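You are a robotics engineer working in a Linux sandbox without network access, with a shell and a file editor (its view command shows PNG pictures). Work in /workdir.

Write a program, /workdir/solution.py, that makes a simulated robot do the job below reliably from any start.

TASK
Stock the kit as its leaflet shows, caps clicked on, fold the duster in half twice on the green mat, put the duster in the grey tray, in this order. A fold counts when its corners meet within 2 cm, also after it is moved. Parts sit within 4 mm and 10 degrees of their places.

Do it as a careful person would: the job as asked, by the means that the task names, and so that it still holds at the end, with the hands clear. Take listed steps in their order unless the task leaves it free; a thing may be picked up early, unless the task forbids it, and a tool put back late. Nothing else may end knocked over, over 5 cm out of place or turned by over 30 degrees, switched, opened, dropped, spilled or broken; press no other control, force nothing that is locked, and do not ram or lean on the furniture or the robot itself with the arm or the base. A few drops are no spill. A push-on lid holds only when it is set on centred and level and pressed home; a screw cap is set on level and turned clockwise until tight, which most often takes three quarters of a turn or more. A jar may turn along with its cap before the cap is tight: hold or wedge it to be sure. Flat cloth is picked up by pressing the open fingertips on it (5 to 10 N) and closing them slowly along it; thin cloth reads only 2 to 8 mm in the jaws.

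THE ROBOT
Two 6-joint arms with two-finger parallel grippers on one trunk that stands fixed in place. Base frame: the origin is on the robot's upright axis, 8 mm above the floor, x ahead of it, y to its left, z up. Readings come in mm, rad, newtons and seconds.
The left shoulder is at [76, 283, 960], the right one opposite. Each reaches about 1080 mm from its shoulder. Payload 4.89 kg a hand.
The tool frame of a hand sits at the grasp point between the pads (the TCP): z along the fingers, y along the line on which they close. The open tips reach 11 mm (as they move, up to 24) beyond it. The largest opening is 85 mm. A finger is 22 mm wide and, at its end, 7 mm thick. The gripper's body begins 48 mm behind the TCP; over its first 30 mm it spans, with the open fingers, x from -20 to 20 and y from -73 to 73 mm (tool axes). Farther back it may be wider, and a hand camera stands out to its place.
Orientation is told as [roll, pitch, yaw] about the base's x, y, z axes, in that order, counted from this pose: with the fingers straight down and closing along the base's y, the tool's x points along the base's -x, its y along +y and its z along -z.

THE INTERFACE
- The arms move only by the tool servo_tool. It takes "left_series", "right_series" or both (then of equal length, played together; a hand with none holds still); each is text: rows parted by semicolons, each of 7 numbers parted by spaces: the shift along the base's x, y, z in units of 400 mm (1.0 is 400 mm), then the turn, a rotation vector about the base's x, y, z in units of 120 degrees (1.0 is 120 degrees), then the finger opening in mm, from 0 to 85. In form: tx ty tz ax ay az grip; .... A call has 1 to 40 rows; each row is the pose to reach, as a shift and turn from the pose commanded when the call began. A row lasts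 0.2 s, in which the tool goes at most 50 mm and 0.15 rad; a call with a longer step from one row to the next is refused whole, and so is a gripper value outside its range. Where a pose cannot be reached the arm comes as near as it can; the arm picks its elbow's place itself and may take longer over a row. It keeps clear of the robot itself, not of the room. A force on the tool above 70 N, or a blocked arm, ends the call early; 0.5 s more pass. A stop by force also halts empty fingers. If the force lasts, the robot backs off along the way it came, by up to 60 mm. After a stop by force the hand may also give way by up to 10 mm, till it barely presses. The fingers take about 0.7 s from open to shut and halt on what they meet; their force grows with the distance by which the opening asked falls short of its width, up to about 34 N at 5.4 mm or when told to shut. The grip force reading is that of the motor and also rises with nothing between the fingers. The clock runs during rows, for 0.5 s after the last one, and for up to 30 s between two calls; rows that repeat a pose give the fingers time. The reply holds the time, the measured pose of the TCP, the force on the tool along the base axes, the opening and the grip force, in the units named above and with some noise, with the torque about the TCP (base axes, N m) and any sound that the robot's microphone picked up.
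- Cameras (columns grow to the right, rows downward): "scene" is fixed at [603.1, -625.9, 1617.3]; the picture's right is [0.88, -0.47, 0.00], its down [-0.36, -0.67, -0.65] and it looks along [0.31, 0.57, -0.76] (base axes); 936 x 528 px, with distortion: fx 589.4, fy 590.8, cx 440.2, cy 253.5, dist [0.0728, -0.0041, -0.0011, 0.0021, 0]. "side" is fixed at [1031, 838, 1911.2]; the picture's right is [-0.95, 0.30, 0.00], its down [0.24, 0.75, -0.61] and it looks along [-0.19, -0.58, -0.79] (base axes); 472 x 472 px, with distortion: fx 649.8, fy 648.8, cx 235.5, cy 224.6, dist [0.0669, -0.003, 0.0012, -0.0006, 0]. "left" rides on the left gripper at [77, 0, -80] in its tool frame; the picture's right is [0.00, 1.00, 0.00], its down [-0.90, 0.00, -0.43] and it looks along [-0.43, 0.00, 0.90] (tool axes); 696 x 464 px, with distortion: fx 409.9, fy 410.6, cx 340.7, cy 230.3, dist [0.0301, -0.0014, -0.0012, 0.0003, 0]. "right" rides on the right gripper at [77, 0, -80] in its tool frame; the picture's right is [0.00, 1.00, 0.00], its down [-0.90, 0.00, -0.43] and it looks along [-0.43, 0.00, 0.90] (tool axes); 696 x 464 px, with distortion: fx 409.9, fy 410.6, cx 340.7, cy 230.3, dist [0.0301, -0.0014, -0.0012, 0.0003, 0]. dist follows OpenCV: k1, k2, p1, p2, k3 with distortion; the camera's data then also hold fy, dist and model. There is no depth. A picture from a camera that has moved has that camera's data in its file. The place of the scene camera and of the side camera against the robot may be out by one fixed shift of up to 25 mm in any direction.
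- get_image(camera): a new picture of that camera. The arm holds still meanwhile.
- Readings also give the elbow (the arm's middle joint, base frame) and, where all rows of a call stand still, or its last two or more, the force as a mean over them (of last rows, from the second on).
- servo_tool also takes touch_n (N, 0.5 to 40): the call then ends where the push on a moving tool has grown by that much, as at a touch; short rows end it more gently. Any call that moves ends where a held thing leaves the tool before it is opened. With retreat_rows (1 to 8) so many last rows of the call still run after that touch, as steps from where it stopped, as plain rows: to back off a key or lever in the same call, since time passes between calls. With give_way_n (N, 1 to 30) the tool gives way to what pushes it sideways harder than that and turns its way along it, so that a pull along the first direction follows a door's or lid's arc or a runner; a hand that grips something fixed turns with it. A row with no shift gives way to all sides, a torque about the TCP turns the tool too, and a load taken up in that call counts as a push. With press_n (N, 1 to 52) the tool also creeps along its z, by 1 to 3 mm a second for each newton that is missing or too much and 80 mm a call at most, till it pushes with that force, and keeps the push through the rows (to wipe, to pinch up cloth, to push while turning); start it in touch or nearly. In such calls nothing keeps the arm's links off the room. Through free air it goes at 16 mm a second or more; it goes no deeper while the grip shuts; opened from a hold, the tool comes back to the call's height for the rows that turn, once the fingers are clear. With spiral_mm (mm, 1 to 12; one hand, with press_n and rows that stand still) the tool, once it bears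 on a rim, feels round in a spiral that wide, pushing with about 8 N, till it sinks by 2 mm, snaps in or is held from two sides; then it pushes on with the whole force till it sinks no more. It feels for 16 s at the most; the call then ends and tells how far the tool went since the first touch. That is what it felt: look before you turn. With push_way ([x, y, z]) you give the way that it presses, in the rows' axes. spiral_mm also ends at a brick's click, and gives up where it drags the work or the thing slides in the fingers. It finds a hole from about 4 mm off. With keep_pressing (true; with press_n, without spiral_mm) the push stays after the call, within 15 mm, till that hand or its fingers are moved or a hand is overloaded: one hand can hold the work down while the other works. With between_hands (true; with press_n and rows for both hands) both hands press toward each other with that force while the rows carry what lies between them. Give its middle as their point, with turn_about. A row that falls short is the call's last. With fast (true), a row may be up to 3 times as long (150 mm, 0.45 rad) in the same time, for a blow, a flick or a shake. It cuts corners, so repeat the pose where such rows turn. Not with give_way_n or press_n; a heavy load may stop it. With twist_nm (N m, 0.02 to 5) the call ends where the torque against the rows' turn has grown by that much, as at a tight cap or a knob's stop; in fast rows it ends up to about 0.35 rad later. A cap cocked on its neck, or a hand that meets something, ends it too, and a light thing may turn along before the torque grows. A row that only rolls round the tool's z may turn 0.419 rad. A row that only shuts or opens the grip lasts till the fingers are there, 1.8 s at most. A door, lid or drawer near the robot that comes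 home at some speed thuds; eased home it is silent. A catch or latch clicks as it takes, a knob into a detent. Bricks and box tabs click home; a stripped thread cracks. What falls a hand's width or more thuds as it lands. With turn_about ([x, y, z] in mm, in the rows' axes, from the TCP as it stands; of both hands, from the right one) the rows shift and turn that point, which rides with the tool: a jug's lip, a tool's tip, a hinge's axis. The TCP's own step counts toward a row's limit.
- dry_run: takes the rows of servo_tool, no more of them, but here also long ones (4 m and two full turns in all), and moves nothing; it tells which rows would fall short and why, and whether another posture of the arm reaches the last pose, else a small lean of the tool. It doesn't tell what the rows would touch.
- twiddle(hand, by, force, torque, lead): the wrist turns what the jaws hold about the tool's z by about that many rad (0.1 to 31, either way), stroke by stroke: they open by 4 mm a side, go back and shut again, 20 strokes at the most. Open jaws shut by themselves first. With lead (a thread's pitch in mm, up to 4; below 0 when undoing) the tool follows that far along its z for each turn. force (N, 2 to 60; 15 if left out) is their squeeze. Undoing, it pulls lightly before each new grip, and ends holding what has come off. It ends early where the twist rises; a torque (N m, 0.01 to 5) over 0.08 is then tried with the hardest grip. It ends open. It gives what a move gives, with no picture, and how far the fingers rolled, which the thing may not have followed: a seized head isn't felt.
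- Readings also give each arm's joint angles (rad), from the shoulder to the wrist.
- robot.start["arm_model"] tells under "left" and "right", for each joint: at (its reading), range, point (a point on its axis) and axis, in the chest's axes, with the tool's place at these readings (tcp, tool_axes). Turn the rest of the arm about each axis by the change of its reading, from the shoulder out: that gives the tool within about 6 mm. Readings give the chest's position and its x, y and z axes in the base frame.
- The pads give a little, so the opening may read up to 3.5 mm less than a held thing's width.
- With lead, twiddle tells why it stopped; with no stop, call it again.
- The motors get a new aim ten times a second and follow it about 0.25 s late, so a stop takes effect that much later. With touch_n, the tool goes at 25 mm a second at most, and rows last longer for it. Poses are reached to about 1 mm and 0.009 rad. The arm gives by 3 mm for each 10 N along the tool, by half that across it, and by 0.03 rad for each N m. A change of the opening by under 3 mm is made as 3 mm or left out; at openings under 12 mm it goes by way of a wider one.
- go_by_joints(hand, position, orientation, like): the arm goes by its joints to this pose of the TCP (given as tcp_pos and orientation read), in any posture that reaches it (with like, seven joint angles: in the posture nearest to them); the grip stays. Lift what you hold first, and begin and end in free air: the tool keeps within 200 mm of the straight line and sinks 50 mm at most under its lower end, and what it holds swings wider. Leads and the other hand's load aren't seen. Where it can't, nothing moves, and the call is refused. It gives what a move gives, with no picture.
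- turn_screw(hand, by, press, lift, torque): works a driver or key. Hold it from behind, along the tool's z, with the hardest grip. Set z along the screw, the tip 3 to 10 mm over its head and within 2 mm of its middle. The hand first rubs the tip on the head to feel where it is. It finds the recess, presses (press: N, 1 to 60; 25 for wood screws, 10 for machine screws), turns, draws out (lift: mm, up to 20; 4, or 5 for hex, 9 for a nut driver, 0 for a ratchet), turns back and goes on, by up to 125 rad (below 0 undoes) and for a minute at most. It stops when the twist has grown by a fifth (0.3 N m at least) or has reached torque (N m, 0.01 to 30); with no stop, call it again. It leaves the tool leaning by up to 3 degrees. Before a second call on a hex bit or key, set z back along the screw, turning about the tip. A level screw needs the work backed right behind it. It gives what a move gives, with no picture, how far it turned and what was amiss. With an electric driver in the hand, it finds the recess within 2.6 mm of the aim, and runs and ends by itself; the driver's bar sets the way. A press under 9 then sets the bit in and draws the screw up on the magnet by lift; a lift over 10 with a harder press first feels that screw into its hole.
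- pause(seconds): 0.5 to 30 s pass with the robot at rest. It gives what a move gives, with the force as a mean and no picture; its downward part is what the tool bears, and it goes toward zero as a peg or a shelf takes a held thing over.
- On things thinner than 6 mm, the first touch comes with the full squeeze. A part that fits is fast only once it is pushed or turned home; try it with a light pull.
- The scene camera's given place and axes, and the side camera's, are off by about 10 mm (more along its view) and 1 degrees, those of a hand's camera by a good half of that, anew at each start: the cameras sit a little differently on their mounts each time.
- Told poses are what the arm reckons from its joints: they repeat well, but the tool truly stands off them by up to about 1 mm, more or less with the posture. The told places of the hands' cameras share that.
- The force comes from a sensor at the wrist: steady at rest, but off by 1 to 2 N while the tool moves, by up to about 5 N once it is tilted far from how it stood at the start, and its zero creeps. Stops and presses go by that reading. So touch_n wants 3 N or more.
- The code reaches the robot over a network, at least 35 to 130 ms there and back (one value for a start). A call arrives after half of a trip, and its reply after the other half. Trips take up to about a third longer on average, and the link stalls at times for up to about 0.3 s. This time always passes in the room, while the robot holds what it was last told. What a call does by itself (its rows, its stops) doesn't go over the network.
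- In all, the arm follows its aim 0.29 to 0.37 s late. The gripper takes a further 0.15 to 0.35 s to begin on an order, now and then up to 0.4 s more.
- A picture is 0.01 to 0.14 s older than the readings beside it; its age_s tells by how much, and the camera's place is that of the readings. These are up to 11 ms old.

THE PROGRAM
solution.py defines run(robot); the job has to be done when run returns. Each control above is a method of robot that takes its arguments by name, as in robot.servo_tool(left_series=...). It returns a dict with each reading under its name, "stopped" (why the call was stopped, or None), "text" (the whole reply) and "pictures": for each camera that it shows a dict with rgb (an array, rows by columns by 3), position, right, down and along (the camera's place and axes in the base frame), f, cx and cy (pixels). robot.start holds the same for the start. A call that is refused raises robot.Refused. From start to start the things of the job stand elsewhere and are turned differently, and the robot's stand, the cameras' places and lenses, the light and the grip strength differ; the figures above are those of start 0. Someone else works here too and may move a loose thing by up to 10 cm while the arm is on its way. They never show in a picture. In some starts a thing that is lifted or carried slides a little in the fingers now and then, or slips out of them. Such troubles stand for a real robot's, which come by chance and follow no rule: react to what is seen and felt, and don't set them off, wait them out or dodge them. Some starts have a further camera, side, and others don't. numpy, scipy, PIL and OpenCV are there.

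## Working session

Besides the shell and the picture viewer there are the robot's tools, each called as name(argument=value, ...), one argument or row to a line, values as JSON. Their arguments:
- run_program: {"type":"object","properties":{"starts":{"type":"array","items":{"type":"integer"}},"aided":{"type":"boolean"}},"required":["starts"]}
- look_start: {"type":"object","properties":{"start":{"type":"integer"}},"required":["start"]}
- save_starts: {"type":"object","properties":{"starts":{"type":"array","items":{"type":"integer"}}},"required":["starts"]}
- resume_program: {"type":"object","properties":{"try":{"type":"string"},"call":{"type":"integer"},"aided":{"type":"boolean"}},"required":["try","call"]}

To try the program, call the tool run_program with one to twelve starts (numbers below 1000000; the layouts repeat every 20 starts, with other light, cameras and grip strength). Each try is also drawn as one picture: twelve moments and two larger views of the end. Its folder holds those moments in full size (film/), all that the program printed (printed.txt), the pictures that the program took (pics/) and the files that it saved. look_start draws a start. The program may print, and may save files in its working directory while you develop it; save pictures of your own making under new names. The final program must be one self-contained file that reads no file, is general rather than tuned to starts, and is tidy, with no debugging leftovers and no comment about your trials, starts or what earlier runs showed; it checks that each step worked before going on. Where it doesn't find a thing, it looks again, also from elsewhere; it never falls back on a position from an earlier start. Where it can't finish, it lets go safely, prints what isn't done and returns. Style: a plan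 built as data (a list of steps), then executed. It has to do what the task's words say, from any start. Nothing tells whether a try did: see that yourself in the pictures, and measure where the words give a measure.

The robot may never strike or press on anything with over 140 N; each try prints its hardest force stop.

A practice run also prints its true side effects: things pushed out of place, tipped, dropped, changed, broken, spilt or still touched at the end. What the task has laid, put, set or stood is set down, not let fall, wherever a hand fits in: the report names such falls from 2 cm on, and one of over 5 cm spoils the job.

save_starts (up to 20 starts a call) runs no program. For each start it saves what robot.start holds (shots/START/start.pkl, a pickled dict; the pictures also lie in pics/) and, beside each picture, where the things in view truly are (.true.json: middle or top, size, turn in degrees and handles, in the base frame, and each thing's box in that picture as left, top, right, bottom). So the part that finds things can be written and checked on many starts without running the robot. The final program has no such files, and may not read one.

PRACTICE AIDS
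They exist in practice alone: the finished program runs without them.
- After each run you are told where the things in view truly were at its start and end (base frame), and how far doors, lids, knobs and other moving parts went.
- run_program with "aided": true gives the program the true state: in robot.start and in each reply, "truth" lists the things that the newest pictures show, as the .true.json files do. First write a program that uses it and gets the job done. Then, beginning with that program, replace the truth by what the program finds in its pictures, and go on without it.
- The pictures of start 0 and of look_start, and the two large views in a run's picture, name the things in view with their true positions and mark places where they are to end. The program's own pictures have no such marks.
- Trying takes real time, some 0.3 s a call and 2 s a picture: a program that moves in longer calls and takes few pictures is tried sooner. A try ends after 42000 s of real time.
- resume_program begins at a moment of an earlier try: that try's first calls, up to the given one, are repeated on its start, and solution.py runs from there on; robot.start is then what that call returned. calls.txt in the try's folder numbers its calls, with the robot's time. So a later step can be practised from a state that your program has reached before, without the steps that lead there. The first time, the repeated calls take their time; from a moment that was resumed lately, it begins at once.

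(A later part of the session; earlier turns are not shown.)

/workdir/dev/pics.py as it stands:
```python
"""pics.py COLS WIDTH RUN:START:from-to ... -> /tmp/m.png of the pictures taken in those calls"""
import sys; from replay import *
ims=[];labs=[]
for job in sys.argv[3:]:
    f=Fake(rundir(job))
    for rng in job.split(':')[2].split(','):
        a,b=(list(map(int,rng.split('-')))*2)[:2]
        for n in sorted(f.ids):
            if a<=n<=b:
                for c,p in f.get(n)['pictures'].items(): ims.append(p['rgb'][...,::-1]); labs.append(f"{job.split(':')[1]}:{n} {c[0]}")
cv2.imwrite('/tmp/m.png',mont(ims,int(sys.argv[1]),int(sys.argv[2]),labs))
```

run_program(
  starts=[7000,7001,7002,7003,7004,7005,7006,7007,7008,7009,7010,7011],
  aided=true,
)

```text
start 7000: the program ran to its end; ended at 682 s after 412 calls; force stops 0; side effects: none; picture: runs/104_start7000/film.png
truly, at the start (base frame, mm): contact cleaner bottle middle [766.0, 437.0, 782.0], turned -110.0 degrees; screen cleaner bottle middle [599.0, 447.0, 782.0], turned 166.0 degrees; swab tube middle [533.0, 360.0, 782.0], turned -170.0 degrees; soft brush middle [786.0, 356.0, 800.0], turned -92.0 degrees; brass brush middle [846.0, 354.0, 800.0], turned -92.0 degrees; contact pen middle [906.0, 352.0, 797.0], turned -92.0 degrees; bottle cap middle [528.0, 241.0, 751.0], turned 13.0 degrees; bottle cap middle [571.0, 516.0, 751.0], turned 161.0 degrees; bottle cap middle [637.0, 372.0, 751.0], turned 155.0 degrees; pen cap middle [583.0, 360.0, 751.0], turned -120.0 degrees; duster middle [753.0, -199.0, 744.0], its own corners [[556.0, -75.0, 744.0], [620.0, -396.0, 743.0], [946.0, -318.0, 743.0], [885.0, -23.0, 743.0]], 97% lying open; green mat top [753.0,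 -199.0, 742.0], turned -89.0 degrees; grey tray top [680.0, 159.0, 746.0], turned -89.0 degrees; small microphone middle [581.0, 573.0, 757.0], turned -92.0 degrees; small microphone middle [693.0, 575.0, 757.0], turned -87.0 degrees; brush holder middle [846.0, 354.0, 756.0], turned -92.0 degrees
truly, at the end (base frame, mm): contact cleaner bottle middle [828.0, 257.0, 790.0], turned -91.0 degrees; screen cleaner bottle middle [830.0, 211.0, 790.0], turned 76.0 degrees; swab tube middle [830.0, 169.0, 790.0], turned 101.0 degrees; soft brush middle [831.0, 134.0, 802.0], turned -171.0 degrees; brass brush middle [832.0, 102.0, 802.0], turned -164.0 degrees; contact pen middle [832.0, 67.0, 799.0], turned -175.0 degrees; bottle cap middle [830.0, 169.0, 827.0], turned -47.0 degrees; bottle cap middle [830.0, 211.0, 827.0], turned 53.0 degrees; bottle cap middle [828.0, 257.0, 827.0], turned 104.0 degrees; pen cap middle [832.0, 67.0, 841.0], turned -87.0 degrees; duster middle [672.0, 149.0, 749.0], its own corners [[604.0, 62.0, 747.0], [600.0, 61.0, 750.0], [605.0, 59.0, 750.0], [609.0, 61.0, 748.0]], 26% lying open; green mat top [753.0, -199.0, 742.0], turned -89.0 degrees; grey tray top [680.0, 159.0, 746.0], turned -89.0 degrees; spare battery pack middle [563.0, 692.0, 785.0], turned -89.0 degrees; small microphone middle [581.0, 573.0, 757.0], turned -92.0 degrees; spare battery pack middle [615.0, 693.0, 785.0], turned -89.0 degrees

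start 7001: the program ran to its end; ended at 689 s after 410 calls; force stops 0; side effects: none; picture: runs/104_start7001/film.png
truly, at the start (base frame, mm): contact cleaner bottle middle [485.0, 470.0, 782.0], turned 19.0 degrees; screen cleaner bottle middle [426.0, 365.0, 782.0], turned 105.0 degrees; swab tube middle [719.0, 436.0, 782.0], turned 166.0 degrees; soft brush middle [657.0, 338.0, 800.0], turned -74.0 degrees; brass brush middle [715.0, 355.0, 800.0], turned -74.0 degrees; contact pen middle [773.0, 372.0, 797.0], turned -74.0 degrees; bottle cap middle [758.0, 480.0, 751.0], turned -77.0 degrees; bottle cap middle [663.0, 447.0, 751.0], turned 92.0 degrees; bottle cap middle [477.0, 319.0, 751.0], turned 87.0 degrees; pen cap middle [581.0, 407.0, 751.0], turned 158.0 degrees; duster middle [745.0, -162.0, 744.0], its own corners [[536.0, -59.0, 744.0], [633.0, -371.0, 743.0], [950.0, -260.0, 743.0], [858.0, 28.0, 743.0]], 96% lying open; green mat top [731.0, -179.0, 742.0], turned -83.0 degrees; grey tray top [621.0, 170.0, 746.0], turned -83.0 degrees; cleaning kit middle [653.0, 174.0, 762.0], turned -83.0 degrees; brush holder middle [715.0, 355.0, 756.0], turned -74.0 degrees; small microphone middle [479.0, 570.0, 756.0], turned -86.0 degrees
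truly, at the end (base frame, mm): contact cleaner bottle middle [758.0, 282.0, 790.0], turned -6.0 degrees; screen cleaner bottle middle [763.0, 237.0, 790.0], turned 27.0 degrees; swab tube middle [769.0, 195.0, 790.0], turned 124.0 degrees; soft brush middle [774.0, 161.0, 802.0], turned -145.0 degrees; brass brush middle [777.0, 129.0, 802.0], turned -133.0 degrees; contact pen middle [782.0, 93.0, 799.0], turned -150.0 degrees; bottle cap middle [758.0, 282.0, 827.0], turned -137.0 degrees; bottle cap middle [763.0, 237.0, 827.0], turned 25.0 degrees; bottle cap middle [769.0, 195.0, 827.0], turned 51.0 degrees; pen cap middle [782.0, 93.0, 840.0], turned -103.0 degrees; duster middle [617.0, 158.0, 749.0], its own corners [[560.0, 63.0, 746.0], [559.0, 58.0, 751.0], [563.0, 60.0, 749.0], [568.0, 62.0, 748.0]], 26% lying open; green mat top [731.0, -179.0, 742.0], turned -83.0 degrees; grey tray top [621.0, 170.0, 746.0], turned -83.0 degrees; small microphone middle [479.0, 570.0, 756.0], turned -86.0 degrees; spare battery pack middle [448.0, 687.0, 785.0], turned -83.0 degrees; spare battery pack middle [500.0, 694.0, 785.0], turned -83.0 degrees

start 7002: the program ran to its end; ended at 859 s after 501 calls; force stops 0; side effects: none; picture: runs/104_start7002/film.png
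truly, at the start (base frame, mm): contact cleaner bottle middle [907.0, 378.0, 768.0], turned -166.0 degrees; screen cleaner bottle middle [1021.0, 310.0, 768.0], turned 39.0 degrees; swab tube middle [981.0, 368.0, 768.0], turned 114.0 degrees; soft brush middle [880.0, 225.0, 786.0], turned -92.0 degrees; brass brush middle [940.0, 222.0, 786.0], turned -92.0 degrees; contact pen middle [1000.0, 220.0, 783.0], turned -92.0 degrees; bottle cap middle [765.0, 303.0, 737.0], turned -81.0 degrees; bottle cap middle [845.0, 315.0, 737.0], turned -167.0 degrees; bottle cap middle [710.0, 404.0, 737.0], turned 50.0 degrees; pen cap middle [691.0, 210.0, 737.0], turned -172.0 degrees; duster middle [822.0, -283.0, 730.0], its own corners [[641.0, -136.0, 730.0], [666.0, -463.0, 729.0], [1000.0, -424.0, 729.0], [974.0, -124.0, 729.0]], 96% lying open; green mat top [822.0, -308.0, 728.0], turned -94.0 degrees; grey tray top [780.0, 55.0, 732.0], turned -94.0 degrees; small microphone middle [717.0, 475.0, 743.0], turned -97.0 degrees; spare battery pack middle [710.0, 596.0, 771.0], turned -94.0 degrees; spare battery pack middle [762.0, 593.0, 771.0], turned -94.0 degrees
truly, at the end (base frame, mm): contact cleaner bottle middle [936.0, 140.0, 776.0], turned 161.0 degrees; screen cleaner bottle middle [932.0, 94.0, 776.0], turned -40.0 degrees; swab tube middle [930.0, 52.0, 776.0], turned 36.0 degrees; soft brush middle [928.0, 17.0, 788.0], turned -152.0 degrees; brass brush middle [926.0, -15.0, 788.0], turned -50.0 degrees; contact pen middle [923.0, -51.0, 785.0], turned -72.0 degrees; bottle cap middle [936.0, 140.0, 813.0], turned -59.0 degrees; bottle cap middle [932.0, 94.0, 813.0], turned 134.0 degrees; bottle cap middle [930.0, 52.0, 813.0], turned -24.0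 degrees; pen cap middle [923.0, -51.0, 826.0], turned -177.0 degrees; duster middle [773.0, 51.0, 735.0], its own corners [[703.0, -35.0, 733.0], [691.0, -19.0, 737.0], [697.0, -35.0, 736.0], [696.0, -30.0, 733.0]], 26% lying open; green mat top [822.0, -308.0, 728.0], turned -94.0 degrees; grey tray top [780.0, 55.0, 732.0], turned -94.0 degrees; spare battery pack middle [710.0, 596.0, 771.0], turned -94.0 degrees; small microphone middle [717.0, 475.0, 743.0], turned -97.0 degrees; spare battery pack middle [762.0, 593.0, 771.0], turned -94.0 degrees

start 7003: the program ran to its end; ended at 693 s after 420 calls; force stops 0; side effects: none; picture: runs/104_start7003/film.png
truly, at the start (base frame, mm): contact cleaner bottle middle [672.0, 282.0, 770.0], turned -55.0 degrees; screen cleaner bottle middle [850.0, 323.0, 770.0], turned 22.0 degrees; swab tube middle [835.0, 204.0, 770.0], turned -166.0 degrees; soft brush middle [767.0, 159.0, 788.0], turned -101.0 degrees; brass brush middle [826.0, 148.0, 788.0], turned -101.0 degrees; contact pen middle [885.0, 136.0, 785.0], turned -101.0 degrees; bottle cap middle [530.0, 245.0, 739.0], turned -75.0 degrees; bottle cap middle [705.0, 203.0, 739.0], turned -37.0 degrees; bottle cap middle [719.0, 327.0, 739.0], turned 9.0 degrees; pen cap middle [578.0, 196.0, 739.0], turned 5.0 degrees; duster middle [636.0, -323.0, 732.0], its own corners [[477.0, -153.0, 732.0], [457.0, -480.0, 731.0], [793.0, -487.0, 731.0], [808.0, -186.0, 731.0]], 96% lying open; green mat top [628.0, -344.0, 730.0], turned -102.0 degrees; grey tray top [636.0, 22.0, 734.0], turned -102.0 degrees; small microphone middle [632.0, 447.0, 744.0], turned -105.0 degrees; small microphone middle [741.0, 424.0, 744.0], turned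 -100.0 degrees; spare battery pack middle [641.0, 567.0, 773.0], turned -102.0 degrees
truly, at the end (base frame, mm): contact cleaner bottle middle [802.0, 83.0, 778.0], turned -114.0 degrees; screen cleaner bottle middle [794.0, 39.0, 778.0], turned -63.0 degrees; swab tube middle [784.0, -2.0, 778.0], turned 32.0 degrees; soft brush middle [778.0, -35.0, 790.0], turned -173.0 degrees; brass brush middle [771.0, -67.0, 790.0], turned 175.0 degrees; contact pen middle [765.0, -102.0, 787.0], turned -22.0 degrees; bottle cap middle [784.0, -2.0, 815.0], turned -147.0 degrees; bottle cap middle [802.0, 83.0, 815.0], turned -90.0 degrees; bottle cap middle [794.0, 39.0, 815.0], turned -62.0 degrees; pen cap middle [765.0, -102.0, 828.0], turned -159.0 degrees; duster middle [628.0, 16.0, 737.0], its own corners [[546.0, -56.0, 735.0], [539.0, -58.0, 739.0], [544.0, -59.0, 737.0], [549.0, -58.0, 736.0]], 26% lying open; green mat top [628.0, -344.0, 730.0], turned -102.0 degrees; grey tray top [636.0, 22.0, 734.0], turned -102.0 degrees; spare battery pack middle [641.0, 567.0, 773.0], turned -102.0 degrees; spare battery pack middle [692.0, 557.0, 773.0], turned -102.0 degrees; small microphone middle [632.0, 447.0, 744.0], turned -105.0 degrees

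start 7004: the program ran to its end; ended at 697 s after 414 calls; force stops 0; side effects: none; picture: runs/104_start7004/film.png
truly, at the start (base frame, mm): contact cleaner bottle middle [626.0, 589.0, 780.0], turned -76.0 degrees; screen cleaner bottle middle [403.0, 317.0, 780.0], turned 67.0 degrees; swab tube middle [437.0, 425.0, 780.0], turned -132.0 degrees; soft brush middle [539.0, 464.0, 798.0], turned -72.0 degrees; brass brush middle [596.0, 483.0, 798.0], turned -72.0 degrees; contact pen middle [653.0, 502.0, 795.0], turned -72.0 degrees; bottle cap middle [523.0, 596.0, 749.0], turned 77.0 degrees; bottle cap middle [838.0, 622.0, 749.0], turned 82.0 degrees; bottle cap middle [386.0, 500.0, 749.0], turned 22.0 degrees; pen cap middle [485.0, 540.0, 749.0], turned -31.0 degrees; duster middle [730.0, -69.0, 743.0], its own corners [[509.0, 4.0, 742.0], [649.0, -292.0, 742.0], [946.0, -138.0, 742.0], [816.0, 134.0, 742.0]], 96% lying open; green mat top [727.0, -81.0, 741.0], turned -77.0 degrees; grey tray top [582.0, 255.0, 744.0], turned -77.0 degrees; small microphone middle [509.0, 664.0, 755.0], turned -75.0 degrees; small microphone middle [400.0, 638.0, 755.0], turned -80.0 degrees; tall battery pack middle [510.0, 787.0, 802.0], turned -77.0 degrees
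truly, at the end (base frame, mm): contact cleaner bottle middle [706.0, 380.0, 788.0], turned -94.0 degrees; screen cleaner bottle middle [717.0, 336.0, 788.0], turned 1.0 degrees; swab tube middle [727.0, 295.0, 788.0], turned 138.0 degrees; soft brush middle [735.0, 261.0, 800.0], turned -150.0 degrees; brass brush middle [742.0, 230.0, 800.0], turned -138.0 degrees; contact pen middle [750.0, 194.0, 797.0], turned -151.0 degrees; bottle cap middle [706.0, 380.0, 825.0], turned 5.0 degrees; bottle cap middle [717.0, 336.0, 825.0], turned 33.0 degrees; bottle cap middle [727.0, 295.0, 825.0], turned -69.0 degrees; pen cap middle [750.0, 194.0, 839.0], turned -112.0 degrees; duster middle [576.0, 242.0, 748.0], its own corners [[527.0, 145.0, 745.0], [526.0, 138.0, 750.0], [530.0, 140.0, 748.0], [532.0, 144.0, 747.0]], 26% lying open; green mat top [727.0, -81.0, 741.0], turned -77.0 degrees; grey tray top [582.0, 254.0, 744.0], turned -77.0 degrees; small microphone middle [400.0, 638.0, 755.0], turned -80.0 degrees; small microphone middle [509.0, 664.0, 755.0], turned -75.0 degrees; brush holder middle [596.0, 483.0, 754.0], turned -72.0 degrees

start 7005: the program ran to its end; ended at 658 s after 400 calls; force stops 0; side effects: none; picture: runs/104_start7005/film.png
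truly, at the start (base frame, mm): contact cleaner bottle middle [393.0, 719.0, 771.0], turned 56.0 degrees; screen cleaner bottle middle [656.0, 662.0, 771.0], turned -172.0 degrees; swab tube middle [569.0, 651.0, 771.0], turned 145.0 degrees; soft brush middle [552.0, 573.0, 789.0], turned -75.0 degrees; brass brush middle [610.0, 588.0, 789.0], turned -75.0 degrees; contact pen middle [668.0, 604.0, 786.0], turned -75.0 degrees; bottle cap middle [373.0, 446.0, 740.0], turned 172.0 degrees; bottle cap middle [611.0, 733.0, 740.0], turned 28.0 degrees; bottle cap middle [478.0, 615.0, 740.0], turned -98.0 degrees; pen cap middle [445.0, 561.0, 740.0], turned 56.0 degrees; duster middle [699.0, 55.0, 734.0], its own corners [[478.0, 130.0, 733.0], [616.0, -167.0, 733.0], [915.0, -14.0, 733.0], [786.0, 258.0, 733.0]], 97% lying open; green mat top [690.0, 63.0, 732.0], turned -76.0 degrees; grey tray top [542.0, 397.0, 735.0], turned -76.0 degrees; brush holder middle [610.0, 588.0, 745.0], turned -75.0 degrees; small microphone middle [357.0, 779.0, 746.0], turned -79.0 degrees; cleaning kit middle [574.0, 405.0, 751.0], turned -76.0 degrees
truly, at the end (base frame, mm): contact cleaner bottle middle [665.0, 524.0, 779.0], turned 2.0 degrees; screen cleaner bottle middle [676.0, 478.0, 779.0], turned -142.0 degrees; swab tube middle [687.0, 438.0, 779.0], turned 8.0 degrees; soft brush middle [695.0, 405.0, 791.0], turned -165.0 degrees; brass brush middle [703.0, 374.0, 791.0], turned -153.0 degrees; contact pen middle [711.0, 339.0, 788.0], turned -167.0 degrees; bottle cap middle [687.0, 438.0, 817.0], turned -133.0 degrees; bottle cap middle [665.0, 524.0, 817.0], turned 45.0 degrees; bottle cap middle [676.0, 478.0, 817.0], turned -41.0 degrees; pen cap middle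 [711.0, 339.0, 830.0], turned -114.0 degrees; duster middle [539.0, 392.0, 739.0], its own corners [[492.0, 290.0, 736.0], [494.0, 286.0, 741.0], [499.0, 289.0, 740.0], [499.0, 290.0, 738.0]], 26% lying open; green mat top [690.0, 63.0, 732.0], turned -76.0 degrees; grey tray top [542.0, 397.0, 735.0], turned -76.0 degrees; brush holder middle [610.0, 588.0, 745.0], turned -75.0 degrees; cleaning kit middle [574.0, 405.0, 751.0], turned -76.0 degrees; small microphone middle [357.0, 779.0, 746.0], turned -79.0 degrees

start 7006: the program ran to its end; ended at 694 s after 407 calls; force stops 0; side effects: none; picture: runs/104_start7006/film.png
truly, at the start (base frame, mm): contact cleaner bottle middle [486.0, 418.0, 779.0], turned -43.0 degrees; screen cleaner bottle middle [600.0, 381.0, 779.0], turned -76.0 degrees; swab tube middle [594.0, 468.0, 779.0], turned -179.0 degrees; soft brush middle [688.0, 391.0, 797.0], turned -73.0 degrees; brass brush middle [746.0, 409.0, 797.0], turned -73.0 degrees; contact pen middle [803.0, 426.0, 794.0], turned -73.0 degrees; bottle cap middle [674.0, 492.0, 748.0], turned 137.0 degrees; bottle cap middle [507.0, 471.0, 748.0], turned -166.0 degrees; bottle cap middle [501.0, 352.0, 748.0], turned -113.0 degrees; pen cap middle [771.0, 532.0, 748.0], turned -152.0 degrees; duster middle [679.0, -145.0, 741.0], its own corners [[480.0, -22.0, 741.0], [548.0, -343.0, 740.0], [873.0, -261.0, 740.0], [809.0, 33.0, 740.0]], 96% lying open; green mat top [676.0, -158.0, 739.0], turned -87.0 degrees; grey tray top [592.0, 198.0, 743.0], turned -87.0 degrees; small microphone middle [593.0, 614.0, 754.0], turned -85.0 degrees; small microphone middle [704.0, 620.0, 754.0], turned -83.0 degrees; small microphone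 middle [481.0, 608.0, 754.0], turned -90.0 degrees
truly, at the end (base frame, mm): contact cleaner bottle middle [737.0, 301.0, 787.0], turned -61.0 degrees; screen cleaner bottle middle [740.0, 255.0, 787.0], turned -155.0 degrees; swab tube middle [742.0, 212.0, 787.0], turned 79.0 degrees; soft brush middle [743.0, 177.0, 799.0], turned -157.0 degrees; brass brush middle [745.0, 145.0, 799.0], turned -145.0 degrees; contact pen middle [746.0, 110.0, 796.0], turned -149.0 degrees; bottle cap middle [737.0, 301.0, 824.0], turned 61.0 degrees; bottle cap middle [740.0, 255.0, 824.0], turned 111.0 degrees; bottle cap middle [742.0, 212.0, 824.0], turned 100.0 degrees; pen cap middle [746.0, 110.0, 837.0], turned -65.0 degrees; duster middle [583.0, 189.0, 746.0], its own corners [[514.0, 102.0, 744.0], [514.0, 97.0, 749.0], [519.0, 98.0, 747.0], [521.0, 100.0, 745.0]], 26% lying open; green mat top [676.0, -158.0, 739.0], turned -87.0 degrees; grey tray top [592.0, 198.0, 743.0], turned -87.0 degrees; small microphone middle [481.0, 608.0, 754.0], turned -90.0 degrees; spare battery pack middle [459.0, 727.0, 782.0], turned -87.0 degrees; spare battery pack middle [511.0, 730.0, 782.0], turned -87.0 degrees

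start 7007: the program ran to its end; ended at 709 s after 435 calls; force stops 0; side effects: none; picture: runs/104_start7007/film.png
truly, at the start (base frame, mm): contact cleaner bottle middle [684.0, 343.0, 775.0], turned -180.0 degrees; screen cleaner bottle middle [878.0, 428.0, 775.0], turned -48.0 degrees; swab tube middle [793.0, 368.0, 775.0], turned 138.0 degrees; soft brush middle [706.0, 282.0, 793.0], turned -99.0 degrees; brass brush middle [765.0, 272.0, 793.0], turned -99.0 degrees; contact pen middle [824.0, 263.0, 790.0], turned -99.0 degrees; bottle cap middle [630.0, 353.0, 744.0], turned 55.0 degrees; bottle cap middle [723.0, 391.0, 744.0], turned -125.0 degrees; bottle cap middle [550.0, 418.0, 744.0], turned -56.0 degrees; pen cap middle [858.0, 322.0, 744.0], turned -59.0 degrees; duster middle [606.0, -241.0, 737.0], its own corners [[437.0, -81.0, 737.0], [438.0, -408.0, 736.0], [773.0, -395.0, 736.0], [770.0, -93.0, 736.0]], 97% lying open; green mat top [604.0, -227.0, 735.0], turned -99.0 degrees; grey tray top [598.0, 138.0, 739.0], turned -99.0 degrees; brush holder middle [765.0, 272.0, 749.0], turned -99.0 degrees; small microphone middle [687.0, 545.0, 749.0], turned -97.0 degrees; small microphone middle [577.0, 563.0, 749.0], turned -102.0 degrees
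truly, at the end (base frame, mm): contact cleaner bottle middle [761.0, 207.0, 783.0], turned 161.0 degrees; screen cleaner bottle middle [753.0, 162.0, 783.0], turned -139.0 degrees; swab tube middle [747.0, 120.0, 783.0], turned 37.0 degrees; soft brush middle [741.0, 87.0, 795.0], turned 176.0 degrees; brass brush middle [736.0, 54.0, 795.0], turned -172.0 degrees; contact pen middle [730.0, 19.0, 792.0], turned 166.0 degrees; bottle cap middle [753.0, 162.0, 820.0], turned -17.0 degrees; bottle cap middle [761.0, 207.0, 820.0], turned -125.0 degrees; bottle cap middle [747.0, 120.0, 820.0], turned -146.0 degrees; pen cap middle [730.0, 19.0, 833.0], turned -154.0 degrees; duster middle [588.0, 131.0, 742.0], its own corners [[504.0, 57.0, 739.0], [503.0, 56.0, 744.0], [507.0, 55.0, 742.0], [512.0, 55.0, 741.0]], 26% lying open; green mat top [604.0, -227.0, 735.0], turned -99.0 degrees; grey tray top [598.0, 138.0, 739.0], turned -99.0 degrees; small microphone middle [577.0, 563.0, 749.0], turned -102.0 degrees; spare battery pack middle [581.0, 683.0, 778.0], turned -99.0 degrees; spare battery pack middle [633.0, 675.0, 778.0], turned -99.0 degrees

start 7008: the program ran to its end; ended at 659 s after 407 calls; force stops 0; side effects: none; picture: runs/104_start7008/film.png
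truly, at the start (base frame, mm): contact cleaner bottle middle [588.0, 429.0, 781.0], turned 37.0 degrees; screen cleaner bottle middle [489.0, 293.0, 781.0], turned -172.0 degrees; swab tube middle [487.0, 402.0, 781.0], turned -144.0 degrees; soft brush middle [670.0, 255.0, 799.0], turned -74.0 degrees; brass brush middle [727.0, 272.0, 799.0], turned -74.0 degrees; contact pen middle [785.0, 289.0, 796.0], turned -74.0 degrees; bottle cap middle [782.0, 366.0, 750.0], turned -128.0 degrees; bottle cap middle [608.0, 345.0, 750.0], turned 3.0 degrees; bottle cap middle [609.0, 251.0, 750.0], turned -161.0 degrees; pen cap middle [553.0, 362.0, 750.0], turned 36.0 degrees; duster middle [641.0, -256.0, 743.0], its own corners [[444.0, -130.0, 743.0], [507.0, -452.0, 742.0], [833.0, -375.0, 742.0], [774.0, -80.0, 742.0]], 97% lying open; green mat top [641.0, -282.0, 741.0], turned -89.0 degrees; grey tray top [568.0, 77.0, 745.0], turned -89.0 degrees; brush holder middle [727.0, 272.0, 755.0], turned -74.0 degrees; small microphone middle [581.0, 493.0, 755.0], turned -87.0 degrees; small microphone middle [693.0, 495.0, 755.0], turned -85.0 degrees
truly, at the end (base frame, mm): contact cleaner bottle middle [716.0, 174.0, 789.0], turned 7.0 degrees; screen cleaner bottle middle [716.0, 129.0, 789.0], turned 115.0 degrees; swab tube middle [717.0, 87.0, 789.0], turned 113.0 degrees; soft brush middle [718.0, 52.0, 801.0], turned -140.0 degrees; brass brush middle [719.0, 20.0, 801.0], turned -133.0 degrees; contact pen middle [720.0, -16.0, 798.0], turned -149.0 degrees; bottle cap middle [716.0, 174.0, 826.0], turned 154.0 degrees; bottle cap middle [716.0, 129.0, 826.0], turned -61.0 degrees; bottle cap middle [717.0, 87.0, 826.0], turned 133.0 degrees; pen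 cap middle [720.0, -16.0, 839.0], turned -151.0 degrees; duster middle [563.0, 67.0, 748.0], its own corners [[502.0, -23.0, 746.0], [497.0, -29.0, 749.0], [501.0, -27.0, 748.0], [504.0, -25.0, 747.0]], 26% lying open; green mat top [641.0, -282.0, 741.0], turned -89.0 degrees; grey tray top [568.0, 77.0, 745.0], turned -89.0 degrees; spare battery pack middle [555.0, 612.0, 784.0], turned -89.0 degrees; tall battery pack middle [607.0, 613.0, 803.0], turned -89.0 degrees; small microphone middle [469.0, 490.0, 755.0], turned -92.0 degrees

start 7009: the program ran to its end; ended at 701 s after 401 calls; force stops 0; side effects: none; picture: runs/104_start7009/film.png
truly, at the start (base frame, mm): contact cleaner bottle middle [551.0, 515.0, 772.0], turned -86.0 degrees; screen cleaner bottle middle [501.0, 499.0, 772.0], turned 10.0 degrees; swab tube middle [519.0, 392.0, 772.0], turned -78.0 degrees; soft brush middle [656.0, 417.0, 790.0], turned -82.0 degrees; brass brush middle [716.0, 425.0, 790.0], turned -82.0 degrees; contact pen middle [775.0, 434.0, 787.0], turned -82.0 degrees; bottle cap middle [563.0, 398.0, 741.0], turned 105.0 degrees; bottle cap middle [408.0, 427.0, 741.0], turned -106.0 degrees; bottle cap middle [701.0, 535.0, 741.0], turned 58.0 degrees; pen cap middle [391.0, 488.0, 741.0], turned 22.0 degrees; duster middle [684.0, -113.0, 735.0], its own corners [[473.0, -15.0, 734.0], [578.0, -325.0, 734.0], [891.0, -205.0, 734.0], [792.0, 80.0, 734.0]], 96% lying open; green mat top [690.0, -104.0, 733.0], turned -83.0 degrees; grey tray top [583.0, 246.0, 736.0], turned -83.0 degrees; small microphone middle [445.0, 648.0, 747.0], turned -86.0 degrees; small microphone middle [556.0, 661.0, 747.0], turned -81.0 degrees;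 spare battery pack middle [416.0, 765.0, 775.0], turned -83.0 degrees
truly, at the end (base frame, mm): contact cleaner bottle middle [721.0, 357.0, 780.0], turned -145.0 degrees; screen cleaner bottle middle [726.0, 312.0, 780.0], turned -80.0 degrees; swab tube middle [731.0, 269.0, 780.0], turned -168.0 degrees; soft brush middle [735.0, 235.0, 792.0], turned -160.0 degrees; brass brush middle [739.0, 204.0, 792.0], turned -154.0 degrees; contact pen middle [743.0, 169.0, 789.0], turned -165.0 degrees; bottle cap middle [726.0, 312.0, 817.0], turned -21.0 degrees; bottle cap middle [731.0, 269.0, 817.0], turned 171.0 degrees; bottle cap middle [721.0, 357.0, 817.0], turned -8.0 degrees; pen cap middle [743.0, 169.0, 831.0], turned -107.0 degrees; duster middle [577.0, 241.0, 740.0], its own corners [[522.0, 145.0, 737.0], [519.0, 141.0, 742.0], [524.0, 142.0, 740.0], [526.0, 144.0, 739.0]], 26% lying open; green mat top [690.0, -104.0, 733.0], turned -83.0 degrees; grey tray top [583.0, 246.0, 736.0], turned -83.0 degrees; small microphone middle [445.0, 648.0, 747.0], turned -86.0 degrees; small microphone middle [556.0, 661.0, 747.0], turned -81.0 degrees; spare battery pack middle [416.0, 765.0, 775.0], turned -83.0 degrees

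start 7010: the program ran to its end; ended at 693 s after 419 calls; force stops 0; side effects: none; picture: runs/104_start7010/film.png
truly, at the start (base frame, mm): contact cleaner bottle middle [713.0, 219.0, 784.0], turned 66.0 degrees; screen cleaner bottle middle [917.0, 216.0, 784.0], turned -80.0 degrees; swab tube middle [872.0, 149.0, 784.0], turned -129.0 degrees; soft brush middle [765.0, 110.0, 802.0], turned -106.0 degrees; brass brush middle [823.0, 93.0, 802.0], turned -106.0 degrees; contact pen middle [880.0, 76.0, 799.0], turned -106.0 degrees; bottle cap middle [650.0, 214.0, 753.0], turned 172.0 degrees; bottle cap middle [638.0, 115.0, 753.0], turned -44.0 degrees; bottle cap middle [586.0, 118.0, 753.0], turned -67.0 degrees; pen cap middle [565.0, -3.0, 753.0], turned 73.0 degrees; duster middle [700.0, -451.0, 747.0], its own corners [[545.0, -277.0, 746.0], [518.0, -603.0, 746.0], [853.0, -618.0, 746.0], [876.0, -317.0, 746.0]], 96% lying open; green mat top [695.0, -442.0, 745.0], turned -102.0 degrees; grey tray top [708.0, -77.0, 748.0], turned -102.0 degrees; small microphone middle [708.0, 348.0, 759.0], turned -105.0 degrees; brush holder middle [823.0, 93.0, 758.0], turned -106.0 degrees
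truly, at the end (base frame, mm): contact cleaner bottle middle [874.0, -17.0, 792.0], turned 52.0 degrees; screen cleaner bottle middle [865.0, -61.0, 792.0], turned -165.0 degrees; swab tube middle [856.0, -102.0, 792.0], turned -154.0 degrees; soft brush middle [848.0, -136.0, 804.0], turned -172.0 degrees; brass brush middle [842.0, -168.0, 804.0], turned -94.0 degrees; contact pen middle [833.0, -202.0, 801.0], turned -87.0 degrees; bottle cap middle [865.0, -61.0, 829.0], turned 92.0 degrees; bottle cap middle [874.0, -17.0, 829.0], turned -42.0 degrees; bottle cap middle [856.0, -102.0, 829.0], turned -133.0 degrees; pen cap middle [833.0, -202.0, 843.0], turned -167.0 degrees; duster middle [698.0, -78.0, 752.0], its own corners [[614.0, -145.0, 749.0], [605.0, -146.0, 754.0], [609.0, -149.0, 751.0], [616.0, -147.0, 750.0]], 26% lying open; green mat top [695.0, -442.0, 745.0], turned -102.0 degrees; grey tray top [708.0, -77.0, 748.0], turned -102.0 degrees; spare battery pack middle [769.0, 457.0, 787.0], turned -102.0 degrees; small microphone middle [708.0, 348.0, 759.0], turned -105.0 degrees

start 7011: the program ran to its end; ended at 690 s after 414 calls; force stops 0; side effects: none; picture: runs/104_start7011/film.png
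truly, at the start (base frame, mm): contact cleaner bottle middle [669.0, 621.0, 778.0], turned -77.0 degrees; screen cleaner bottle middle [433.0, 568.0, 778.0], turned 1.0 degrees; swab tube middle [505.0, 443.0, 778.0], turned -102.0 degrees; soft brush middle [621.0, 439.0, 796.0], turned -58.0 degrees; brass brush middle [672.0, 471.0, 796.0], turned -58.0 degrees; contact pen middle [723.0, 503.0, 793.0], turned -58.0 degrees; bottle cap middle [434.0, 512.0, 747.0], turned -92.0 degrees; bottle cap middle [534.0, 544.0, 747.0], turned -16.0 degrees; bottle cap middle [609.0, 572.0, 747.0], turned 38.0 degrees; pen cap middle [611.0, 626.0, 747.0], turned 29.0 degrees; duster middle [755.0, -78.0, 740.0], its own corners [[537.0, 3.0, 740.0], [666.0, -298.0, 739.0], [969.0, -154.0, 739.0], [848.0, 122.0, 739.0]], 97% lying open; green mat top [756.0, -78.0, 738.0], turned -77.0 degrees; grey tray top [611.0, 258.0, 742.0], turned -77.0 degrees; small microphone middle [429.0, 642.0, 753.0], turned -80.0 degrees; small microphone middle [538.0, 667.0, 753.0], turned -75.0 degrees; brush holder middle [672.0, 471.0, 752.0], turned -58.0 degrees
truly, at the end (base frame, mm): contact cleaner bottle middle [736.0, 381.0, 786.0], turned -100.0 degrees; screen cleaner bottle middle [745.0, 336.0, 786.0], turned -103.0 degrees; swab tube middle [756.0, 295.0, 786.0], turned -175.0 degrees; soft brush middle [762.0, 261.0, 798.0], turned -137.0 degrees; brass brush middle [770.0, 230.0, 798.0], turned -125.0 degrees; contact pen middle [778.0, 195.0, 795.0], turned -137.0 degrees; bottle cap middle [756.0, 295.0, 823.0], turned -167.0 degrees; bottle cap middle [736.0, 381.0, 823.0], turned -78.0 degrees; bottle cap middle [745.0, 336.0, 823.0], turned -61.0 degrees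; pen cap middle [778.0, 195.0, 836.0], turned -148.0 degrees; duster middle [605.0, 243.0, 745.0], its own corners [[553.0, 145.0, 743.0], [554.0, 140.0, 748.0], [559.0, 141.0, 746.0], [562.0, 145.0, 744.0]], 26% lying open; green mat top [756.0, -78.0, 738.0], turned -77.0 degrees; grey tray top [610.0, 256.0, 742.0], turned -78.0 degrees; small microphone middle [429.0, 642.0, 753.0], turned -80.0 degrees; small microphone middle [538.0, 667.0, 753.0], turned -75.0 degrees; tall battery pack middle [538.0, 790.0, 800.0], turned -77.0 degrees
```

```bash
cd /workdir; for d in runs/104_*; do echo "== $d"; grep -E "SETBACK|FAIL|job is|Not done" $d/log.txt | cut -c1-200; done; cat runs/104_start7002/log.txt | cut -c1-260 | tail -32
```

```text
== runs/104_start7000
note 411 The job is done.
== runs/104_start7001
note 409 The job is done.
== runs/104_start7002
SETBACK 188 the bottle cap is not in the jaws
note 500 The job is done.
== runs/104_start7003
note 419 The job is done.
== runs/104_start7004
note 413 The job is done.
== runs/104_start7005
note 399 The job is done.
== runs/104_start7006
note 406 The job is done.
== runs/104_start7007
note 434 The job is done.
== runs/104_start7008
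note 406 The job is done.
== runs/104_start7009
note 400 The job is done.
== runs/104_start7010
note 418 The job is done.
== runs/104_start7011
note 413 The job is done.
  track 352 5 [0.51 0.53 0.99 0.65 0.65 0.73] [-0.97 -0.56 -0.42] 0.2 [-1.8 -1.4 -0.4] tilt 0/0 held [ 1.2 -0.1 -2.2] tilt 1/0
  lower 358 8.2 [ 1.5  0.2 -1.7] tilt 1/0
     ! 360 the left tool went since the first touch: [5.0, 3.4, -8.2]
     ! 360 stopped in row 6 (left hand): it sank and bears again, or is held from two sides; the commanded pose is now th
  track 365 5 [0.48 0.33 0.84 0.8  0.71 0.89] [-1.03 -2.01 -0.41] 0.4 [-0.3 -1.2 -1.9] tilt 0/1 
     ! 369 heard: snap
  track 373 5 [0.   0.17 0.24 0.55 0.5  0.85] [ 0.34 -1.96 -0.41] 0.4 [ 0.9 -1.3  0.1] tilt 0/1 
find 380 [-2.3 -0.3 -0.4] 412 330 own [[-189,161,2],[-144,-164,1],[187,-105,1],[143,193,1]] f1 333 336 all 460 top 25 open 0.96 sides [324,332,296,329] err [[1,-2],[1,2],[-3,3],[-3,-3]]
insp 391 own [[-209,176,2],[-149,-157,1],[178,-98,1],[121,210,1]] f1 331 332 all 474 top 15 open 0.98 sides [335,330,310,327] err [[0,-2],[1,1],[-2,2],[-4,-2]]
note c1,0
note c5,4
 pinch 400 left 2.9 [-44. 191.   0.]
note gath 26 true_len 304
 pinch 409 right 2.9 [  15. -124.    0.]
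insp 420 own [[-197,205,2],[-204,-135,3],[-197,-135,1],[-190,198,1]] f1 9 7 all 340 top 11 open 0.51 sides [338,168,335,167] err [[2,0],[0,3],[-1,-3],[1,1]]
note p -3
note p 19.5
 pinch 434 left 2.5 [-201.   36.    0.]
 pinch 444 right 3.2 [-52.  32.   0.]
insp 456 own [[-122,11,1],[-148,19,2],[-144,14,1],[-135,14,1]] f1 14 7 all 28 top 25 open 0.26 sides [158,164,170,167] err [[1,-1],[-1,2],[1,-3],[0,4]]
note N [-26,9] =28= [[-27,8],[-22,3],[-13,3]]
note N [0,0] =16= [[-14,4],[-14,-2],[-12,3]]
  track 470 None [0.89 1.   0.53 0.52 0.51 0.45] [ 0.09  1.97 -0.39] -0.4  
note c3,-1
  wad 477 left 9.4
 pinch 477 left 9.4 [-124.  155.    0.]
note c2,1
  wad 484 right 6.1
 pinch 484 right 6.1 [ -4. 158.   0.]
insp 494 own [[-133,266,5],[-146,281,9],[-139,265,8],[-140,270,5]] f1 9 17 all 20 top 21 open 0.26 sides [168,168,166,162] err [[0,0],[1,-1],[6,1],[-1,2]]
note N [-5,17] =20= [[-11,17],[-6,0],[-7,5]]
note 500 The job is done.
```

```bash
cd /workdir; for d in $(ls -d runs/* | tail -150); do if [ -f $d/log.txt ] && grep -q "note N" $d/log.txt; then echo "$(basename $d | sed s/_start/:/) $(grep 'note N' $d/log.txt | awk '{printf "%s%s ", $3,$4}') $(grep 'note N' $d/log.txt | tail -1 | awk '{print $5}')"; fi; done | tail -70
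```

```text
062:115 [0,0]=13= [0,0]=7=  [[-4,-3],[0,-3],[2,-3]]
062:15 [-4,3]=8= [0,0]=10=  [[7,-3],[8,-3],[5,0]]
062:301 [0,0]=13= [0,0]=14=  [[1,-10],[6,-11],[9,-11]]
065:1016 [-6,7]=28= [0,0]=25=  [[-23,-3],[-24,-6],[-21,-4]]
065:1020 [0,0]=13= [0,0]=8=  [[-3,-4],[2,-4],[4,-5]]
065:1021 [-9,2]=15= [0,0]=10=  [[-4,-2],[3,-5],[6,-4]]
065:1022 [0,0]=13= [0,0]=10=  [[-5,-5],[1,-6],[5,-5]]
065:1023 [0,0]=12= [0,0]=11=  [[-7,-1],[-2,-2],[4,-2]]
065:1030 [0,0]=13= [0,0]=9=  [[-7,-4],[-2,-4],[2,-4]]
065:1033 [0,0]=11= [-6,4]=11=  [[-4,-1],[3,-5],[6,-2]]
065:1035 [0,0]=13= [0,0]=11=  [[-5,-5],[0,-5],[5,-5]]
065:1039 [0,0]=12= [0,0]=7=  [[-3,-3],[1,-3],[4,-2]]
065:1046 [0,0]=14= [0,0]=7=  [[-1,-3],[5,-2],[6,-1]]
065:1048 [0,0]=11= [0,0]=8=  [[-6,-3],[-1,-4],[2,-1]]
065:1056 [0,0]=11= [0,0]=8=  [[0,-6],[4,-5],[5,-4]]
071:1016 [0,0]=12= [-6,4]=11=  [[-5,-3],[1,-8],[5,-7]]
071:1100 [-5,2]=15= [0,0]=9=  [[-7,0],[-3,-2],[2,-1]]
071:1101 [0,0]=14= [0,0]=13=  [[-8,-5],[-2,-6],[5,-5]]
071:1102 [0,0]=14= [0,0]=10=  [[-4,-5],[0,-5],[6,-6]]
071:1103 [0,0]=13= [0,0]=10=  [[-8,-4],[-3,-4],[2,-3]]
071:1105 [-18,36]=40= [-39,56]=72= [0,0]=42= [-17,35]=39= [-21,43]=54= [-22,12]=55= [-36,21]=63= [-8,4]=65=  [[-4,0],[-12,4],[-37,54]]
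071:1107 [0,0]=11= [0,0]=10=  [[-5,-3],[-1,-3],[4,-2]]
071:1109 [0,0]=12= [0,0]=9=  [[-3,-2],[2,-3],[6,-2]]
071:1110 [0,0]=12= [-4,4]=12=  [[-5,0],[-1,-4],[7,-2]]
071:1113 [0,0]=13= [0,0]=8=  [[-1,-4],[5,-5],[5,-1]]
071:1115 [0,0]=12= [0,0]=7=  [[-4,-2],[0,-3],[3,-1]]
071:1119 [0,0]=12= [0,0]=9=  [[-6,-2],[-1,-2],[3,-2]]
073:1105 [0,0]=12=  [[-7,-8],[-4,-5],[0,-4]]
074:53 [0,0]=12=  [[-2,-12],[-4,-5],[1,-2]]
075:2000 [0,0]=11= [0,0]=8=  [[-1,-4],[4,-3],[6,-1]]
075:2001 [0,0]=12= [-3,6]=8=  [[2,-5],[6,-3],[7,-3]]
075:2002 [0,0]=12= [0,0]=9=  [[-7,-1],[-3,-2],[1,0]]
075:2003 [0,0]=12= [0,0]=9=  [[-7,-4],[-2,-4],[2,-3]]
075:2005 [-10,8]=33= [0,0]=12=  [[-7,0],[-11,-2],[-9,-2]]
075:2008 [-6,4]=11= [0,0]=8=  [[2,-2],[6,-3],[6,-3]]
075:2010 [0,0]=10= [0,0]=8=  [[-4,0],[-1,-1],[3,-2]]
075:2012 [0,0]=11= [0,0]=10=  [[-6,-1],[-1,-2],[4,0]]
075:2013 [0,0]=13= [0,0]=12=  [[-7,-3],[-1,-3],[5,-2]]
075:2015 [0,0]=12= [0,0]=10=  [[-6,-3],[-1,-4],[3,-3]]
075:2017 [0,0]=16= [0,0]=11=  [[-10,-4],[-5,-4],[1,-3]]
075:2019 [0,0]=16= [0,0]=8=  [[1,-5],[5,-5],[7,-4]]
076:2005 [0,0]=14=  [[-1,-13],[0,-7],[5,-7]]
077:1016 [0,0]=12=  [[-5,-10],[-5,-4],[2,-4]]
088:5000 [0,0]=13= [0,0]=10=  [[-6,-3],[0,-5],[4,-4]]
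088:5001 [0,0]=10= [0,0]=11=  [[-6,-3],[-1,-3],[5,-2]]
088:5002 [0,0]=14= [0,0]=9=  [[-1,-4],[5,-5],[7,-1]]
088:5003 [0,0]=15= [0,0]=10=  [[-2,-4],[4,-4],[7,-2]]
088:5005 [0,0]=12= [0,0]=8=  [[-2,-3],[2,-3],[5,-2]]
088:5006 [0,0]=9= [-6,6]=14=  [[-11,7],[-6,0],[-1,1]]
088:5007 [0,0]=11= [0,0]=8=  [[-1,-4],[4,-4],[6,-2]]
088:5009 [0,0]=13= [-4,8]=9=  [[3,-6],[7,-5],[8,-1]]
088:5011 [0,0]=12= [0,0]=8=  [[-5,-2],[-1,-3],[3,-2]]
088:5016 [0,0]=12= [-6,4]=11=  [[-7,-1],[-3,-4],[4,-3]]
088:5018 [0,0]=13= [0,0]=7=  [[-2,-5],[2,-5],[4,-3]]
088:53 [-10,6]=22= [-6,18]=23= [0,0]=13=  [[-10,5],[-9,-5],[-6,0]]
104:7000 [0,0]=12= [-4,3]=9=  [[-4,0],[1,-3],[5,-2]]
104:7001 [0,0]=14= [0,0]=10=  [[-2,-5],[2,-4],[7,-3]]
104:7002 [-26,9]=28= [0,0]=16= [-5,17]=20=  [[-11,17],[-6,0],[-7,5]]
104:7003 [0,0]=12= [0,0]=10=  [[-7,-2],[-2,-3],[3,-2]]
104:7004 [0,0]=13= [0,0]=9=  [[-3,-6],[1,-6],[4,-3]]
104:7005 [0,0]=14= [0,0]=8=  [[0,-4],[6,-4],[6,-3]]
104:7006 [0,0]=14= [0,0]=9=  [[-1,-5],[4,-5],[7,-3]]
104:7007 [0,0]=11= [0,0]=10=  [[-1,-1],[3,-2],[8,-2]]
104:7008 [0,0]=13= [0,0]=8=  [[-6,-5],[-2,-4],[2,-2]]
104:7009 [0,0]=11= [0,0]=8=  [[-4,-3],[1,-3],[4,-2]]
104:7010 [0,0]=14= [0,0]=12=  [[-9,-2],[-5,-4],[2,-2]]
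104:7011 [0,0]=13= [0,0]=10=  [[-1,-5],[4,-6],[8,-3]]
```

```bash
cd /workdir/dev; sed -n 440,502p ../runs/104_start7002/calls.txt | cut -c1-150; rm -f /tmp/m.png; python3 pics.py 3 620 104:7002:445-500
```

```text
440 740.0 s pause
441 740.2 s get_image
442 742.1 s servo_tool
443 743.8 s servo_tool
444 748.4 s servo_tool
445 754.1 s servo_tool
446 755.7 s pause
447 763.1 s servo_tool
448 764.9 s servo_tool
449 767.6 s servo_tool
450 772.0 s servo_tool
451 773.9 s servo_tool
452 775.0 s pause
453 775.2 s get_image
454 777.0 s servo_tool
455 778.1 s pause
456 778.3 s get_image
457 780.3 s servo_tool
458 781.5 s pause
459 781.6 s get_image
460 783.0 s servo_tool
461 784.6 s servo_tool
462 787.5 s servo_tool
463 788.7 s servo_tool
464 789.8 s servo_tool
465 791.0 s pause
466 791.1 s get_image
467 794.6 s servo_tool
468 799.4 s servo_tool
469 800.6 s pause
470 800.8 s get_image
471 805.0 s servo_tool
472 809.3 s servo_tool
473 810.5 s pause
474 810.6 s get_image
475 811.8 s servo_tool
476 813.3 s servo_tool
477 816.0 s servo_tool
478 817.5 s servo_tool
479 821.3 s servo_tool
480 822.4 s pause
481 822.6 s get_image
482 823.8 s servo_tool
483 825.3 s servo_tool
484 828.0 s servo_tool
485 830.3 s servo_tool
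486 836.5 s servo_tool
487 839.3 s servo_tool
488 842.7 s servo_tool
489 844.5 s servo_tool
490 845.6 s pause
491 845.8 s get_image
492 847.1 s servo_tool
493 848.2 s pause
494 848.4 s get_image
495 850.5 s servo_tool
496 851.7 s pause
497 851.9 s get_image
498 853.0 s servo_tool
499 857.6 s servo_tool
500 858.8 s servo_tool
501 859.0 s get_image
```

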